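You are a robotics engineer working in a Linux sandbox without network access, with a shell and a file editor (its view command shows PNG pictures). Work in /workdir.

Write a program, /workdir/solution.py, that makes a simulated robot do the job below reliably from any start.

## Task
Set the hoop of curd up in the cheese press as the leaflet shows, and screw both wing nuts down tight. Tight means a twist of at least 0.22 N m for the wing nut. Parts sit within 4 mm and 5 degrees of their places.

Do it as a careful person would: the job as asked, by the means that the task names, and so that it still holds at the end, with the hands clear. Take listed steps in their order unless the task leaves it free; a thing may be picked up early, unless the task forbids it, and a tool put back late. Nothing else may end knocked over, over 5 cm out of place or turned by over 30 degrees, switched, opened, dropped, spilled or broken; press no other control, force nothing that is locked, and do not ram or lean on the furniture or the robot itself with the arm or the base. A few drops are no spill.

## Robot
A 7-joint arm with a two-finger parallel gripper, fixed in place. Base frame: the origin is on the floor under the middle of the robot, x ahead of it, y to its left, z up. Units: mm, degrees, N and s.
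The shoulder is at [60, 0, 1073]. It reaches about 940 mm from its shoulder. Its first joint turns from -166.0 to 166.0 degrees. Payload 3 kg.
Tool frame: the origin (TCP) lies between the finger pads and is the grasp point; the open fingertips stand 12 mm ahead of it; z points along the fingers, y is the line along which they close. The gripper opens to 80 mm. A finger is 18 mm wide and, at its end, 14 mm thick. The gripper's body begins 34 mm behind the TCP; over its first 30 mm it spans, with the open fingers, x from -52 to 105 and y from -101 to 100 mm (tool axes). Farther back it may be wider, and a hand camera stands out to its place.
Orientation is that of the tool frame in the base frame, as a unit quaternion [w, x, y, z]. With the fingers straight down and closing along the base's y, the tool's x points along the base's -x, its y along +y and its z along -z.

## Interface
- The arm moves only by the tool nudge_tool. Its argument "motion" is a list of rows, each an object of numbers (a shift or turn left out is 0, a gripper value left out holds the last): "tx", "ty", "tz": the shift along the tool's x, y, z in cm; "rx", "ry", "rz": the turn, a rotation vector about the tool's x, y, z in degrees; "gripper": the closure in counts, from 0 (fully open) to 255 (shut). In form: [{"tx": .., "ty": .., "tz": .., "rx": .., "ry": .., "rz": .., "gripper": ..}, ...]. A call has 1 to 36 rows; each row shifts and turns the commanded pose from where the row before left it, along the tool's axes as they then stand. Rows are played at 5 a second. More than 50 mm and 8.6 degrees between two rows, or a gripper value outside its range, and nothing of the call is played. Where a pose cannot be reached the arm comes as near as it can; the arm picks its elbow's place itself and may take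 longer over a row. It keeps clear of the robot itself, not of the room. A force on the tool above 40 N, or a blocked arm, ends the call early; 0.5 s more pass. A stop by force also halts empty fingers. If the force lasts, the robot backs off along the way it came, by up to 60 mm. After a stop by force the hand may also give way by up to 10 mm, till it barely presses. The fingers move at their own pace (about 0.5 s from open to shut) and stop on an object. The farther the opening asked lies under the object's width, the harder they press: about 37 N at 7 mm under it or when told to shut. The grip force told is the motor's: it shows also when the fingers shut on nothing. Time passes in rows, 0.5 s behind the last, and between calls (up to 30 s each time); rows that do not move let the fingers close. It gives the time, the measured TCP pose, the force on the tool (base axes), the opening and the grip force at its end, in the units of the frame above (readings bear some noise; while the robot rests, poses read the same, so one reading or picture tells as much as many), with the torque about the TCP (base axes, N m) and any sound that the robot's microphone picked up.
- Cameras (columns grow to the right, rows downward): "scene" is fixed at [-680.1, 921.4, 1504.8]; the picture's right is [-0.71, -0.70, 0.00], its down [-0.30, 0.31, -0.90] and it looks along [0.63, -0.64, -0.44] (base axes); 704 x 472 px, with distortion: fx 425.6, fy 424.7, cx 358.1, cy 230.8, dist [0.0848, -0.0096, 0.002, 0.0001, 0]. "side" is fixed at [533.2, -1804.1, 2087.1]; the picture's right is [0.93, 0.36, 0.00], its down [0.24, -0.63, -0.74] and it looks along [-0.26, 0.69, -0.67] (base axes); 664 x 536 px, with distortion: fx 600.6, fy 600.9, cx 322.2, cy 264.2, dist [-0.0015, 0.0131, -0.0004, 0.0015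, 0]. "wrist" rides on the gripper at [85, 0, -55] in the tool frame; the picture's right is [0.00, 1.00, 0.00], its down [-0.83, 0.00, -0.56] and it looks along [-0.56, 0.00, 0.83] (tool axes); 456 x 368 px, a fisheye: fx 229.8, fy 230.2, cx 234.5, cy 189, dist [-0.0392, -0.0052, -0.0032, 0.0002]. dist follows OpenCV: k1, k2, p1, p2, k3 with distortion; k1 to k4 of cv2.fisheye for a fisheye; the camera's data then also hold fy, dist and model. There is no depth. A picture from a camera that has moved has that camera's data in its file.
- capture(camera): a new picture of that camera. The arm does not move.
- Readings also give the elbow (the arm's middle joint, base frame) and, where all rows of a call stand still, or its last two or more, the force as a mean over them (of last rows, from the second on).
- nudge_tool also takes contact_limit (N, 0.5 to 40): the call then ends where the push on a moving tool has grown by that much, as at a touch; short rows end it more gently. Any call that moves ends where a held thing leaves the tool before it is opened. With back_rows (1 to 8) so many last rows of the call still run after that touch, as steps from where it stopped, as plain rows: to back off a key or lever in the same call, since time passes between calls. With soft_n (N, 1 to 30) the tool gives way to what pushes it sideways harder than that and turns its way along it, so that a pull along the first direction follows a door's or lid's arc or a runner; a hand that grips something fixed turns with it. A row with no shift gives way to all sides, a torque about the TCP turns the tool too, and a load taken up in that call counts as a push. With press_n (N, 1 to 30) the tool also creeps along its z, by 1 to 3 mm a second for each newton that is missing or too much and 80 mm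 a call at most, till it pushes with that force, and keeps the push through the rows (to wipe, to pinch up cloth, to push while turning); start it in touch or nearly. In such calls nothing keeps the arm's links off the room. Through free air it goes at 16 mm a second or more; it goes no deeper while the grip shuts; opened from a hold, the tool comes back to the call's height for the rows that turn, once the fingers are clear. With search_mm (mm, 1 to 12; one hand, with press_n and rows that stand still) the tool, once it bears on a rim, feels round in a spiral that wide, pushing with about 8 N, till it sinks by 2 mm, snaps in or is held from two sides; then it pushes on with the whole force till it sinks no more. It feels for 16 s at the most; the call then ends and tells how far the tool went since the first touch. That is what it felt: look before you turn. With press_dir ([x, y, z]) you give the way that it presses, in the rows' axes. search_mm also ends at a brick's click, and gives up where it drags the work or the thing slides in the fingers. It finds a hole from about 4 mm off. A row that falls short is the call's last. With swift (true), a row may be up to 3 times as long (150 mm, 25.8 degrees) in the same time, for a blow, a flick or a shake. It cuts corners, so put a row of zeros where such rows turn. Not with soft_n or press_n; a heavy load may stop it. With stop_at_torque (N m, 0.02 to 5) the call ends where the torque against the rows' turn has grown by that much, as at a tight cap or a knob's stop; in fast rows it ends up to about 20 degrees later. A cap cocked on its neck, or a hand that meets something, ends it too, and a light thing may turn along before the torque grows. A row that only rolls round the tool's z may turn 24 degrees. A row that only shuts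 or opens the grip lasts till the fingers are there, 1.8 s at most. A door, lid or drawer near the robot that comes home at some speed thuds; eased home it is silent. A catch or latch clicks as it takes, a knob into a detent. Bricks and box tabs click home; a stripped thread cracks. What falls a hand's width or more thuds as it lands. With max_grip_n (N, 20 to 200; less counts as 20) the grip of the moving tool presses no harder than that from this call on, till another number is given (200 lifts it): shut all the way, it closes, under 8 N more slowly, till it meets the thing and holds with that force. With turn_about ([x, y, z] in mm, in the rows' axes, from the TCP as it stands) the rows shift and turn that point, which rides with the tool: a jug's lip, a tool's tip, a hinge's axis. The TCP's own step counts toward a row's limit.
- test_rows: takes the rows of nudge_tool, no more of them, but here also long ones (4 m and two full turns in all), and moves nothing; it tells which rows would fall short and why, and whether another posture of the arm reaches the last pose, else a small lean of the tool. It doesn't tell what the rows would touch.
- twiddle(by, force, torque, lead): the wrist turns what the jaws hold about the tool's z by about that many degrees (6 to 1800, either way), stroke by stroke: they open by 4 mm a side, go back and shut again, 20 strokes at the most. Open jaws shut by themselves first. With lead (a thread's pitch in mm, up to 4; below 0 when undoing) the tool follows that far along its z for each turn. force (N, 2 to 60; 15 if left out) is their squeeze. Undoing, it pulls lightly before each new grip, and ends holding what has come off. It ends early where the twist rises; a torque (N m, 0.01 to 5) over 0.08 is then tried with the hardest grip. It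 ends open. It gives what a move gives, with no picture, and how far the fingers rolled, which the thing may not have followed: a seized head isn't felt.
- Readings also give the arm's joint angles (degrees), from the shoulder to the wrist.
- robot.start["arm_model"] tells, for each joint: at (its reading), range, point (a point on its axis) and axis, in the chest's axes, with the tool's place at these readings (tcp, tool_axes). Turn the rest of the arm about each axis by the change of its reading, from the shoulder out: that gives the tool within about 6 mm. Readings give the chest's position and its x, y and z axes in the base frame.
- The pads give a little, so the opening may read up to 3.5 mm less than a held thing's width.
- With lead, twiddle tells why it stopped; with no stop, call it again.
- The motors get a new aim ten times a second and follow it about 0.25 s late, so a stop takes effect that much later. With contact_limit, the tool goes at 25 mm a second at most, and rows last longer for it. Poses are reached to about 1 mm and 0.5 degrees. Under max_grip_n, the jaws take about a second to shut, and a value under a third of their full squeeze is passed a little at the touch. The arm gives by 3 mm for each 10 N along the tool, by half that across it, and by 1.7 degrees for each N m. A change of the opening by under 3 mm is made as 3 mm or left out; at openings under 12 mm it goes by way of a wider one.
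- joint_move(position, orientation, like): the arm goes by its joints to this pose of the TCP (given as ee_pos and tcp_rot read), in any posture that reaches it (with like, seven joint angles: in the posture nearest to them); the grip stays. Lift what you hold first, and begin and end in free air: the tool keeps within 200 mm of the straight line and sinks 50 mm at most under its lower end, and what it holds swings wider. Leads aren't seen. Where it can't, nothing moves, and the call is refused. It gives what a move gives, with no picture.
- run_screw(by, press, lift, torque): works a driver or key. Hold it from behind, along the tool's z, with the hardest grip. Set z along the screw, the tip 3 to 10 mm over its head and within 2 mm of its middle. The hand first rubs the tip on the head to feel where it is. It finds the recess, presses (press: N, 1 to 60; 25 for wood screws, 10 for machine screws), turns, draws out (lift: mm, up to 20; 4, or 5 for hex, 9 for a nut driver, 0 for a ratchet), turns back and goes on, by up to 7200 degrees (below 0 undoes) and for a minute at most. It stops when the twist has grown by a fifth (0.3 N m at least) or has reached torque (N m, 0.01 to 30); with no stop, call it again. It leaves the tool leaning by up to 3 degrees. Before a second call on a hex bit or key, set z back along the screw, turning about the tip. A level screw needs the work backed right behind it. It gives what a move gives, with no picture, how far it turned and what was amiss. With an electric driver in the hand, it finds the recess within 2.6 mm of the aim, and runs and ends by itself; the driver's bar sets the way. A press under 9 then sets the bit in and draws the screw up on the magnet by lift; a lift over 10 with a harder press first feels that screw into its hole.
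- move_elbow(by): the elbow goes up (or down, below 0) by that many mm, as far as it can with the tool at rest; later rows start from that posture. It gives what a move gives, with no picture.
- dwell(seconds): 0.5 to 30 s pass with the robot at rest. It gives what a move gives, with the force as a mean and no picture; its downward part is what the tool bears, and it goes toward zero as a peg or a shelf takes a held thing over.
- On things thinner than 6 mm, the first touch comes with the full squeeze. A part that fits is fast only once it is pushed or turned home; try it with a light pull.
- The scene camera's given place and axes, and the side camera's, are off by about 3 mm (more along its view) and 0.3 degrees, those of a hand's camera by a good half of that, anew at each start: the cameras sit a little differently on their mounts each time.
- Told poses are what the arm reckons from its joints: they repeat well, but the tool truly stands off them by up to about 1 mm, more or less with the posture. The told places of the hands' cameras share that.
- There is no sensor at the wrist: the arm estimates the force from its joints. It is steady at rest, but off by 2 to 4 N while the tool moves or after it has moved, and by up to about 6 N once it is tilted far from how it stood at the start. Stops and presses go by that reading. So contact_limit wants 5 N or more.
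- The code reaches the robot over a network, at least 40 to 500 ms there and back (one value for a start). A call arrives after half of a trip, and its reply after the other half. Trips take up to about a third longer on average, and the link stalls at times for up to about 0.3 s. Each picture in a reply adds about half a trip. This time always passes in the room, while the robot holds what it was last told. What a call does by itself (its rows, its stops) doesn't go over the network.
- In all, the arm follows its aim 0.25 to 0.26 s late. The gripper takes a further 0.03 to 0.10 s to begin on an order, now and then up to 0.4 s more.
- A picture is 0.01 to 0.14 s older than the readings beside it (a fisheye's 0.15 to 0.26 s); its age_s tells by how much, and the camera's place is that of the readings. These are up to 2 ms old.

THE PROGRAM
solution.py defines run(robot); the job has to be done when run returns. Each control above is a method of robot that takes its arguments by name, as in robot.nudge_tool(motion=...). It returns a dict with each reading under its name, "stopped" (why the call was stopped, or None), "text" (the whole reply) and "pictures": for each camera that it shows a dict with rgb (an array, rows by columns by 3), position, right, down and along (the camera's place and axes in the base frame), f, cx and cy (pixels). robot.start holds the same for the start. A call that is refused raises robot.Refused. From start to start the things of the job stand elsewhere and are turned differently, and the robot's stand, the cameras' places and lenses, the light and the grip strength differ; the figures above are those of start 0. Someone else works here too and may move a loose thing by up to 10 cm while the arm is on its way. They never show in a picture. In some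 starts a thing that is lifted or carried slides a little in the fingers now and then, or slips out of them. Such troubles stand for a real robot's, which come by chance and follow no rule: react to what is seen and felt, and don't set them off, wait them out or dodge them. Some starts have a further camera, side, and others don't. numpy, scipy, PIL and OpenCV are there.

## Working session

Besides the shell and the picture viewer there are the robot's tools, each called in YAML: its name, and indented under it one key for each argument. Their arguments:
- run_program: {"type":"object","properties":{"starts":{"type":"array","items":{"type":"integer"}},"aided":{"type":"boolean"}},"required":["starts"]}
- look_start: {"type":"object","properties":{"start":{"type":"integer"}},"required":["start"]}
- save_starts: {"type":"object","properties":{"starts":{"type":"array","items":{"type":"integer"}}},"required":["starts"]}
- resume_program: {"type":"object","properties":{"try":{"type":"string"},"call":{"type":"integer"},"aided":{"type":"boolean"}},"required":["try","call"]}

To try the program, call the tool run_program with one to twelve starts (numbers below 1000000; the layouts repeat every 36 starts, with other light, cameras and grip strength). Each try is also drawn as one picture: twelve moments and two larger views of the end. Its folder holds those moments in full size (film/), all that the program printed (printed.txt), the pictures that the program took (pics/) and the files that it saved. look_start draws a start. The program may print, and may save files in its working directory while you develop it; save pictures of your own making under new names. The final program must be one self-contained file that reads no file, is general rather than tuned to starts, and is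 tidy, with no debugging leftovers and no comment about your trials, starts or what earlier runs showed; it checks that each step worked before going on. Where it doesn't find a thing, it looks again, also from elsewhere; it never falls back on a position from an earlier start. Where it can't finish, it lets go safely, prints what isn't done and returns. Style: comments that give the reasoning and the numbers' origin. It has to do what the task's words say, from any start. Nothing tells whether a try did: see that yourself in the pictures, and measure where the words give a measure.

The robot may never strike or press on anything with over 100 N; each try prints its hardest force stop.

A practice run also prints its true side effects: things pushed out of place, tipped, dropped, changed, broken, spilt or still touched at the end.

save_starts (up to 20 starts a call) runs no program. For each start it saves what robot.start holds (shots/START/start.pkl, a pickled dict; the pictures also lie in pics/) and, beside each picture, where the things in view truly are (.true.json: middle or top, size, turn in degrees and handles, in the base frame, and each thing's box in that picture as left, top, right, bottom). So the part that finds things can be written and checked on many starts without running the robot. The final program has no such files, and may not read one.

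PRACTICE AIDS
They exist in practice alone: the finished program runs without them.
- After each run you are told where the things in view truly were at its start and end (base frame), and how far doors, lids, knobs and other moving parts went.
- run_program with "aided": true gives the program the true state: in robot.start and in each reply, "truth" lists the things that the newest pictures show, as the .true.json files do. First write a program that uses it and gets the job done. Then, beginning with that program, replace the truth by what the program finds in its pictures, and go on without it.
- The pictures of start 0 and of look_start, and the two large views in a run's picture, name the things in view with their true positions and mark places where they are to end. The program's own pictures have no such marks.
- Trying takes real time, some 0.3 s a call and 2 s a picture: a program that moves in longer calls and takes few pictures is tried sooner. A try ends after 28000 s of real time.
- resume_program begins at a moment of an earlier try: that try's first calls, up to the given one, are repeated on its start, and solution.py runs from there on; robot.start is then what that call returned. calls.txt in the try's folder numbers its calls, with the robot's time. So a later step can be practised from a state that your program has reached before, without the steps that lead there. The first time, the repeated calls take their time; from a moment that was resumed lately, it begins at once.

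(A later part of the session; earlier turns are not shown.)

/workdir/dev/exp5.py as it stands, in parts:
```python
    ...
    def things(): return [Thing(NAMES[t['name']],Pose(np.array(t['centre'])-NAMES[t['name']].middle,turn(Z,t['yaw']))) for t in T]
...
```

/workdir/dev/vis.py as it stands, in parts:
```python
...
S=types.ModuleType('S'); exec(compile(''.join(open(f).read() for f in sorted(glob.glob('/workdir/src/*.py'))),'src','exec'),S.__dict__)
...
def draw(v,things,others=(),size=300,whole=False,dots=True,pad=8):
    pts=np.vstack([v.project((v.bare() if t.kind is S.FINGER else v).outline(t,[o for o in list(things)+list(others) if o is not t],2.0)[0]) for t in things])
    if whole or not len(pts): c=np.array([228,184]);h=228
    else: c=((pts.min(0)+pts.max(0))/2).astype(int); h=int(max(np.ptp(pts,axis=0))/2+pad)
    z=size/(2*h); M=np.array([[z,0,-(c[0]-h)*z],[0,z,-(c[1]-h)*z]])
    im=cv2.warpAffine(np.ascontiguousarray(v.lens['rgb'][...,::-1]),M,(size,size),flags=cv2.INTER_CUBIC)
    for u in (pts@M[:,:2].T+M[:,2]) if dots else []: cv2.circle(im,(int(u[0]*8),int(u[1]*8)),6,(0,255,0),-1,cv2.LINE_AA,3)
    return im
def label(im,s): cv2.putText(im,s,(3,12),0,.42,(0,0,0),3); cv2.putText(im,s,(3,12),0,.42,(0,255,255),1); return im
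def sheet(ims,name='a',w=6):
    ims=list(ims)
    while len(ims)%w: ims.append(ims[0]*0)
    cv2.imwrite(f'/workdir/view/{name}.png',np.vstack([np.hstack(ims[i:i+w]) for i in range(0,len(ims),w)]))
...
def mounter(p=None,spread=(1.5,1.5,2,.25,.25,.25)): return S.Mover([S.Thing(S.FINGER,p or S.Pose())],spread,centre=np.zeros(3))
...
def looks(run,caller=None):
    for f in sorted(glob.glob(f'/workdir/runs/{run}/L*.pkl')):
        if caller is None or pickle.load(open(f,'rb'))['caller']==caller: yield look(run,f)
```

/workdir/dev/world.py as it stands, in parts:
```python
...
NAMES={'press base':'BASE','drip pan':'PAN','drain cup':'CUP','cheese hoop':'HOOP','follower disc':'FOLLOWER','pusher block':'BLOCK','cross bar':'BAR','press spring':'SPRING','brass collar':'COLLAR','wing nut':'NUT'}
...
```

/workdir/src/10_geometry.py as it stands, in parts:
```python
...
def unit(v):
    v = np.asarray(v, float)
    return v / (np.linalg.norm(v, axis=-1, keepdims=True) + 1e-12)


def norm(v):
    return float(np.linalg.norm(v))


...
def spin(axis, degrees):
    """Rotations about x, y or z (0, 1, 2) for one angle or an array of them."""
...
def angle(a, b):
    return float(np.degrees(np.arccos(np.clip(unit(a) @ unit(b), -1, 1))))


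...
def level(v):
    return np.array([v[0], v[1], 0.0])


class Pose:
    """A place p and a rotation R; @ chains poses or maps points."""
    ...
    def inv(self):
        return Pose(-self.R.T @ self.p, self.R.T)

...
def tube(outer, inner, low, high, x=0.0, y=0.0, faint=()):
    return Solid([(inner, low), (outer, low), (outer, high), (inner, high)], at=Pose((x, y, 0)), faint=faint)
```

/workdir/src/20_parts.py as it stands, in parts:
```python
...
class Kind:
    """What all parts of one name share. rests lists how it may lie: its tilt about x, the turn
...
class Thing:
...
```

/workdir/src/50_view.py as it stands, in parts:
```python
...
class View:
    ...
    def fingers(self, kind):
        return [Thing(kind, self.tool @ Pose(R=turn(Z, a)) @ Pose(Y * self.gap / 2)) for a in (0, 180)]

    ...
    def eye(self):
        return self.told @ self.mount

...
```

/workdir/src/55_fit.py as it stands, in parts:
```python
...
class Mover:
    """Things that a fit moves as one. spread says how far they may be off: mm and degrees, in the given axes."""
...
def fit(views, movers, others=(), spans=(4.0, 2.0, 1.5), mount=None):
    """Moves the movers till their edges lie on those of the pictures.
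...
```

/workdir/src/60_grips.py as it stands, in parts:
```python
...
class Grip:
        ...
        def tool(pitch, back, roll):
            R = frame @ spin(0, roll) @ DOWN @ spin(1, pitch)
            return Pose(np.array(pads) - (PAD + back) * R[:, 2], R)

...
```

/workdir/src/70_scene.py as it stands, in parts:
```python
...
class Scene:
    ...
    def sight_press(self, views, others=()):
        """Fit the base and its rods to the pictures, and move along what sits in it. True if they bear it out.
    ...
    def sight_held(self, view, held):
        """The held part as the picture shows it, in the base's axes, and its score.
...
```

View /workdir/view/a.png

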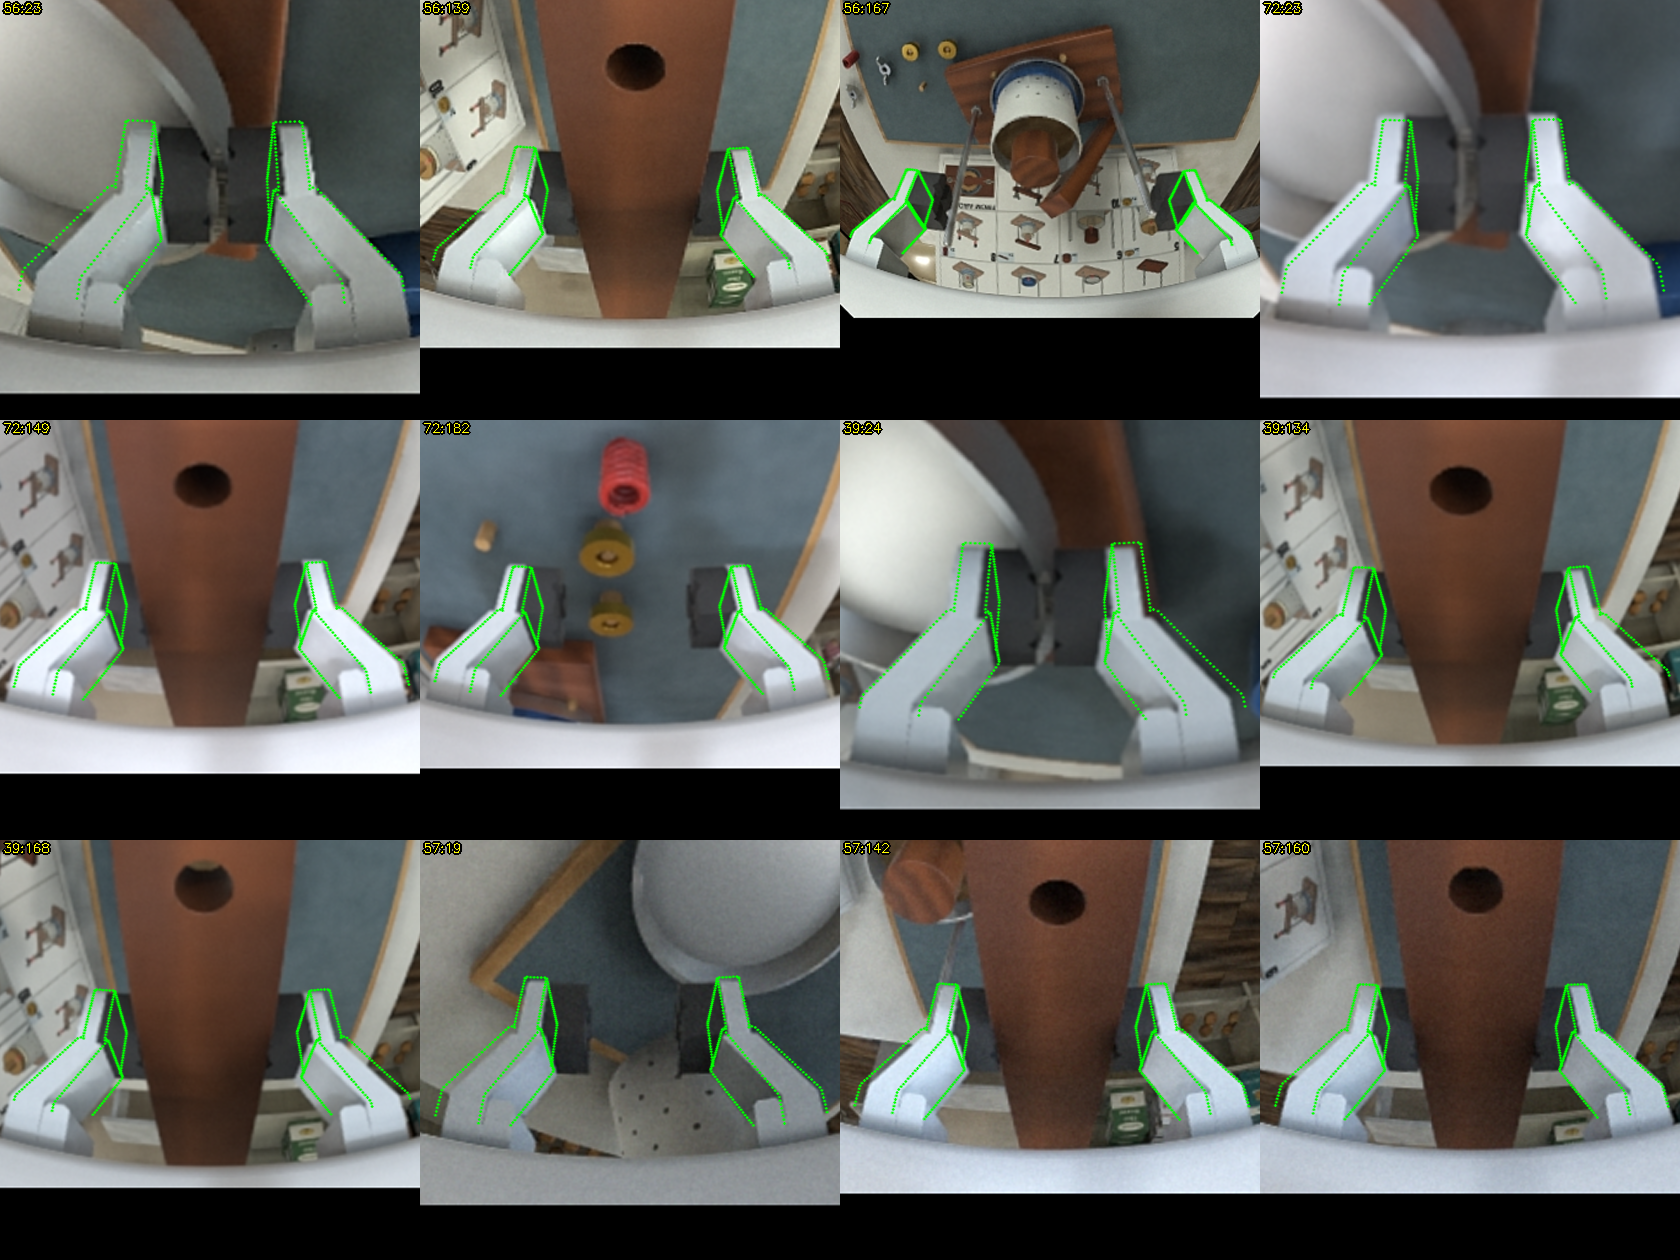

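```bash
cd /workdir/dev; export OMP_NUM_THREADS=1 OPENBLAS_NUM_THREADS=1; cat > t8.py <<'E'
from vis import *
ims=[]
for run in sys.argv[1:]:
    L=[x for i,x in zip(range(5),looks(run))]; m0=L[4][0].mount; out=[]
    for v,sc,held in L[:3]:
        v.mount=m0
        for f in v.fingers(S.FINGER): ims.append(label(draw(v,[f],size=280),f'{v.name} {v.gap}'))
        m=mounter(m0,(1.5,0.01,0.01,.001,.001,.001)); S.fit([v],[],[],(4,3,2,1.5),m); out.append(round(m.things[0].pose.p[0]-m0.p[0],1))
    print(run,out)
sheet(ims,w=6)
E
python3 t8.py 018_start72 017_start39 018_start56
```

```text
018_start72 [np.float64(-0.3), np.float64(-0.0), np.float64(0.5)]
017_start39 [np.float64(0.6), np.float64(0.1), np.float64(-0.2)]
018_start56 [np.float64(0.5), np.float64(-0.1), np.float64(-0.5)]
```

View /workdir/view/a.png

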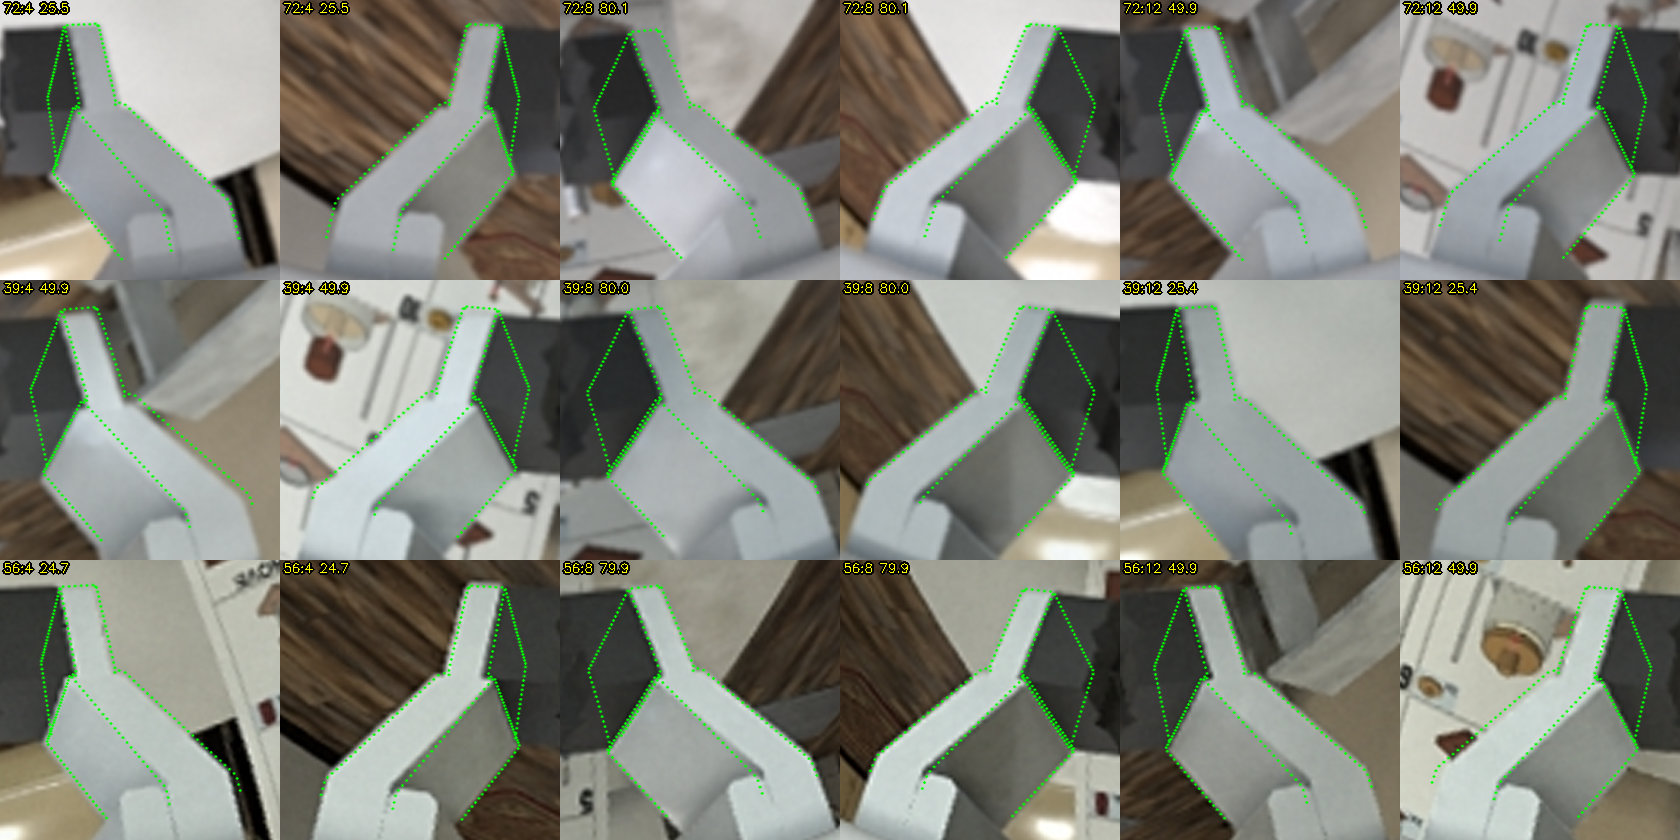

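```bash
cd /workdir
for r in 72 38 64 63 47; do echo $r $(grep -E "search_mm|put_in ====|lower False" runs/018_start$r/log.txt | sed -e 's/.*search_mm.*/S/' -e 's/.*lower False.*/F/' -e 's/.*done //' -e 's/.* \(.\+\) $/\1/'); done
cd dev; export OMP_NUM_THREADS=1 OPENBLAS_NUM_THREADS=1; cat > t9.py <<'E'
from vis import *
END=S.Kind('end','plain',[S.tube(3.9,0,-40,0,faint=(1,))])
def rodfit(views,sc,x,others,zs=.3):
    t=S.Thing(END,sc.base.pose@S.Pose((x,0,S.ROD_TOP))); S.fit(views,[S.Mover([t],(1.2,1.2,zs,.02,.02,0))],others,(4,2.5,1.5)); return t
res={}; ims=[]
for run in sys.argv[1:]:
    prev=None
    for v,sc,held in looks(run):
        aside=[prev] if prev is not None and prev.caller=='look_aside' else []; 
        if v.caller=='look_aside': v.hand.append(S.Thing(S.BAR,v.tool@held.pose))
        prev=v
        if v.caller!='line_up' or held.kind not in(S.BAR,S.SPRING,S.COLLAR,S.NUT) or v.tool.p[2]<950 or (held.kind is S.BAR and not aside): continue
        T={}
        for t in v.truth: T.setdefault(world.NAMES.get(t['name']),[]).append(t)
        th,score=sc.sight_held(v,held); v.hand.append(th); K=[k for k in T if k and getattr(S,k) is held.kind]
        if not K or 'BASE' not in T or T['BASE'][0]['tilt']>0: continue
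        c=min((np.array(t['centre'],float) for t in T[K[0]]),key=lambda c:S.norm(c-th.middle)); e=th.middle-c
        b=T['BASE'][0]; x=S.ROD_X*np.sign((sc.base.pose.inv()@(v.eye.p if held.kind is S.BAR else th.middle))[0])
        sc.sight_press(aside+[v]); rod=sc.base.pose@(x,0,220); true=min((np.array(b['centre'])+S.spin(2,b['yaw'])@(s*82,0,110) for s in(-1,1)),key=lambda p:S.norm(p-rod))
        r2=rodfit(aside+[v],sc,x,sc.stack); fw=S.unit(S.level(v.tool.R[:,0])); M=np.array([fw,np.cross(fw,S.Z)])
        d1,d2=M@(e-(rod-true)),M@(e-(r2.pose.p-true)); res.setdefault(held.kind.name,[]).append(np.r_[d1,d2])
        print(v.name,held.kind.name[-6:],f'lean{S.angle(v.tool.axis,-S.Z):.0f}',np.round(d1,1),np.round(d2,1),b['yaw'],end=' ; ')
        if len(ims)<18 and len(res[held.kind.name])%2: ims.append(label(draw((aside+[v])[0],[r2],sc.stack,size=280,pad=25),v.name))
    print()
for k,a in res.items(): a=np.array(a); print(k,len(a),'mean',a.mean(0),'sd',a.std(0))
sheet(ims,w=6)
E
python3 t9.py $(cd ../runs; ls -d 017* 018*)
```

```text
72 pan cup hoop follower block F bar spring spring cpu2.2 S collar collar nut S nut
38 pan cup hoop follower cpu2.2 block bar spring spring collar S collar nut wing nut cpu1.9
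64 pan cup hoop follower cpu3.7 block F bar spring S spring collar S collar nut nut
63 pan cup hoop follower block bar spring spring cpu1.7 collar collar nut wing nut cpu3.3
47 pan cup hoop follower block bar S spring cpu17.0 spring cpu1.5 collar S collar wing nut cpu2.7
36:156 ss bar lean0 [0.1 0.8] [-0.4 -0.8] -45.0 ; 36:173 ss bar lean1 [-0.1  0.2] [-0.5 -1.4] -45.0 ; 36:198 spring lean0 [1.2 0.9] [2.5 0.8] -45.0 ; 36:222 spring lean20 [0.3 0.6] [1.2 0.3] -45.0 ; 
37:171 ss bar lean0 [-0.   0.1] [-2.5  0. ] -45.0 ; 37:193 spring lean1 [1.7 0. ] [1.9 0. ] -45.0 ; 37:217 spring lean20 [1.1 1. ] [3.9 0.9] -45.0 ; 37:238 collar lean1 [ 0.3 -0.1] [ 0.2 -0.1] -45.0 ; 37:241 collar lean1 [-0.3  0. ] [ 0.2 -0. ] -45.0 ; 
39:134 ss bar lean0 [ 0.2 -0.5] [-0.3 -1.3] -45.0 ; 39:151 ss bar lean1 [ 0.2 -0.3] [-0.5 -1.6] -45.0 ; 39:168 ss bar lean5 [ 0.3 -0.4] [-0.2 -1.3] -45.0 ; 39:193 spring lean0 [0.8 1. ] [0.9 0.9] -45.0 ; 
40:136 ss bar lean0 [-0.7 -0.4] [-0.9 -0.9] -45.0 ; 40:159 spring lean0 [ 1.7 -0.1] [ 2.1 -0.1] -45.0 ; 40:180 spring lean0 [2.1 0.5] [1.8 0.6] -45.0 ; 40:201 collar lean0 [1.2 0.3] [1.8 0.4] -45.0 ; 40:223 collar lean0 [ 1.1 -0.3] [ 0.6 -0.1] -45.0 ; 40:226 collar lean0 [2.4 0.7] [1.4 0.7] -45.0 ; 
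41:139 ss bar lean0 [0.3 0.5] [-0.1 -0.4] -45.0 ; 41:163 spring lean10 [ 1.5 -0.1] [ 0.1 -0.3] -45.0 ; 41:188 spring lean0 [0.8 0.6] [0.5 0.2] -45.0 ; 41:210 collar lean0 [0.1 1.2] [0.4 1.1] -45.0 ; 41:213 collar lean0 [0.3 0.5] [-1.6  0.4] -45.0 ; 
38:178 ss bar lean0 [ 0.1 -1. ] [-0.1 -1.8] -45.0 ; 38:203 spring lean0 [ 2.  -0.3] [ 2.5 -0.3] -45.0 ; 38:227 spring lean90 [-0.3 -0.7] [-0.4 -0.7] -45.0 ; 38:249 collar lean1 [-0.1 -0.1] [-0.1 -0.1] -45.0 ; 38:269 collar lean0 [ 0.8 -0.6] [ 0.2 -0.6] -45.0 ; 38:292 ng nut lean0 [ 0.4 -0.4] [ 0.4 -0.6] -45.0 ; 38:295 ng nut lean0 [ 0.6 -0.8] [ 1.1 -1. ] -45.0 ; 38:365 ng nut lean0 [1.7 0.6] [1.3 0.5] -45.0 ; 38:368 ng nut lean0 [1.5 0.6] [1.3 0.5] -45.0 ; 
47:137 ss bar lean0 [ 0.6 -0. ] [-0.7 -1.6] -45.0 ; 47:161 spring lean40 [1.8 0.7] [ 0.2 -0.1] -45.0 ; 47:164 spring lean40 [1.7 1.6] [0.6 0.5] -45.0 ; 47:187 spring lean30 [ 1.6 -0.6] [-0.4 -0.9] -45.0 ; 47:212 collar lean0 [-0.   0.7] [-0.3  0.6] -45.0 ; 47:235 collar lean0 [1.6 0.1] [3.6 0.6] -45.0 ; 47:273 ng nut lean0 [ 0.5 -0.2] [ 0.2 -0.3] -45.0 ; 47:362 ng nut lean0 [1.  0.9] [-0.3  0.5] -44.0 ; 
56:139 ss bar lean0 [0.1 1. ] [0.5 0.9] -45.0 ; 
57:145 ss bar lean0 [-0.5  0.5] [-0.4 -0.7] -45.0 ; 57:157 ss bar lean1 [-0.5  1.6] [-0.4  0.5] -45.0 ; 
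63:136 ss bar lean0 [0.1 0.4] [ 0.  -0.6] -45.0 ; 63:161 spring lean0 [2.5 0.1] [2.9 0.1] -45.0 ; 63:187 spring lean50 [0.4 0.4] [-0.   0.5] -45.0 ; 63:211 collar lean0 [0.9 0.2] [1.  0.3] -45.0 ; 63:232 collar lean0 [1.5 1.2] [0.8 1.1] -45.0 ; 63:251 ng nut lean0 [-0.   0.8] [0.1 0.8] -45.0 ; 63:320 ng nut lean0 [ 1.3 -0. ] [ 1.  -0.2] -45.0 ; 
64:142 ss bar lean0 [-0.4  0.2] [-0.2 -0.6] 127.0 ; 64:159 ss bar lean1 [ 0.1 -0.3] [-0.9  0.3] 127.0 ; 64:186 spring lean0 [2.  0.7] [1.7 0.7] 127.0 ; 64:207 spring lean90 [-2.5  1.6] [-2.2  1.5] 127.0 ; 64:210 spring lean90 [-2.3  1. ] [-2.1  0.9] 127.0 ; 64:235 collar lean0 [0.2 0.1] [ 0.8 -0. ] 127.0 ; 64:238 collar lean1 [0.7 0.2] [1.2 0.1] 127.0 ; 64:262 collar lean0 [1.3 0.6] [1.2 0.5] 127.0 ; 64:287 ng nut lean0 [0.4 1.6] [0.7 2.4] 127.0 ; 64:365 ng nut lean0 [0.9 1. ] [0.9 0.9] 126.0 ; 

72:149 ss bar lean0 [0.9 0.1] [ 0.4 -0.5] -45.0 ; 72:166 ss bar lean1 [1.4 0.6] [ 0.7 -0.7] -45.0 ; 72:190 spring lean0 [1.6 1. ] [1.8 1. ] -45.0 ; 72:211 spring lean20 [0.9 0.1] [ 0.2 -0.1] -45.0 ; 72:235 collar lean0 [2.1 0. ] [ 1.8 -0.2] -45.0 ; 72:258 collar lean0 [0.1 0.1] [ 0.3 -0.6] -45.0 ; 72:281 ng nut lean0 [-0.2  0.3] [-0.1  0.4] -45.0 ; 72:345 ng nut lean0 [ 0.9 -0.1] [ 0.5 -0.2] -45.0 ; 
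cross bar 18 mean [ 0.12  0.17 -0.37 -0.7 ] sd [0.48 0.6  0.67 0.74]
spring 21 mean [0.99 0.48 0.93 0.3 ] sd [1.27 0.63 1.5  0.6 ]
collar 18 mean [0.78 0.27 0.75 0.22] sd [0.76 0.45 1.04 0.48]
wing nut 12 mean [0.75 0.36 0.58 0.31] sd [0.56 0.66 0.53 0.83]
```

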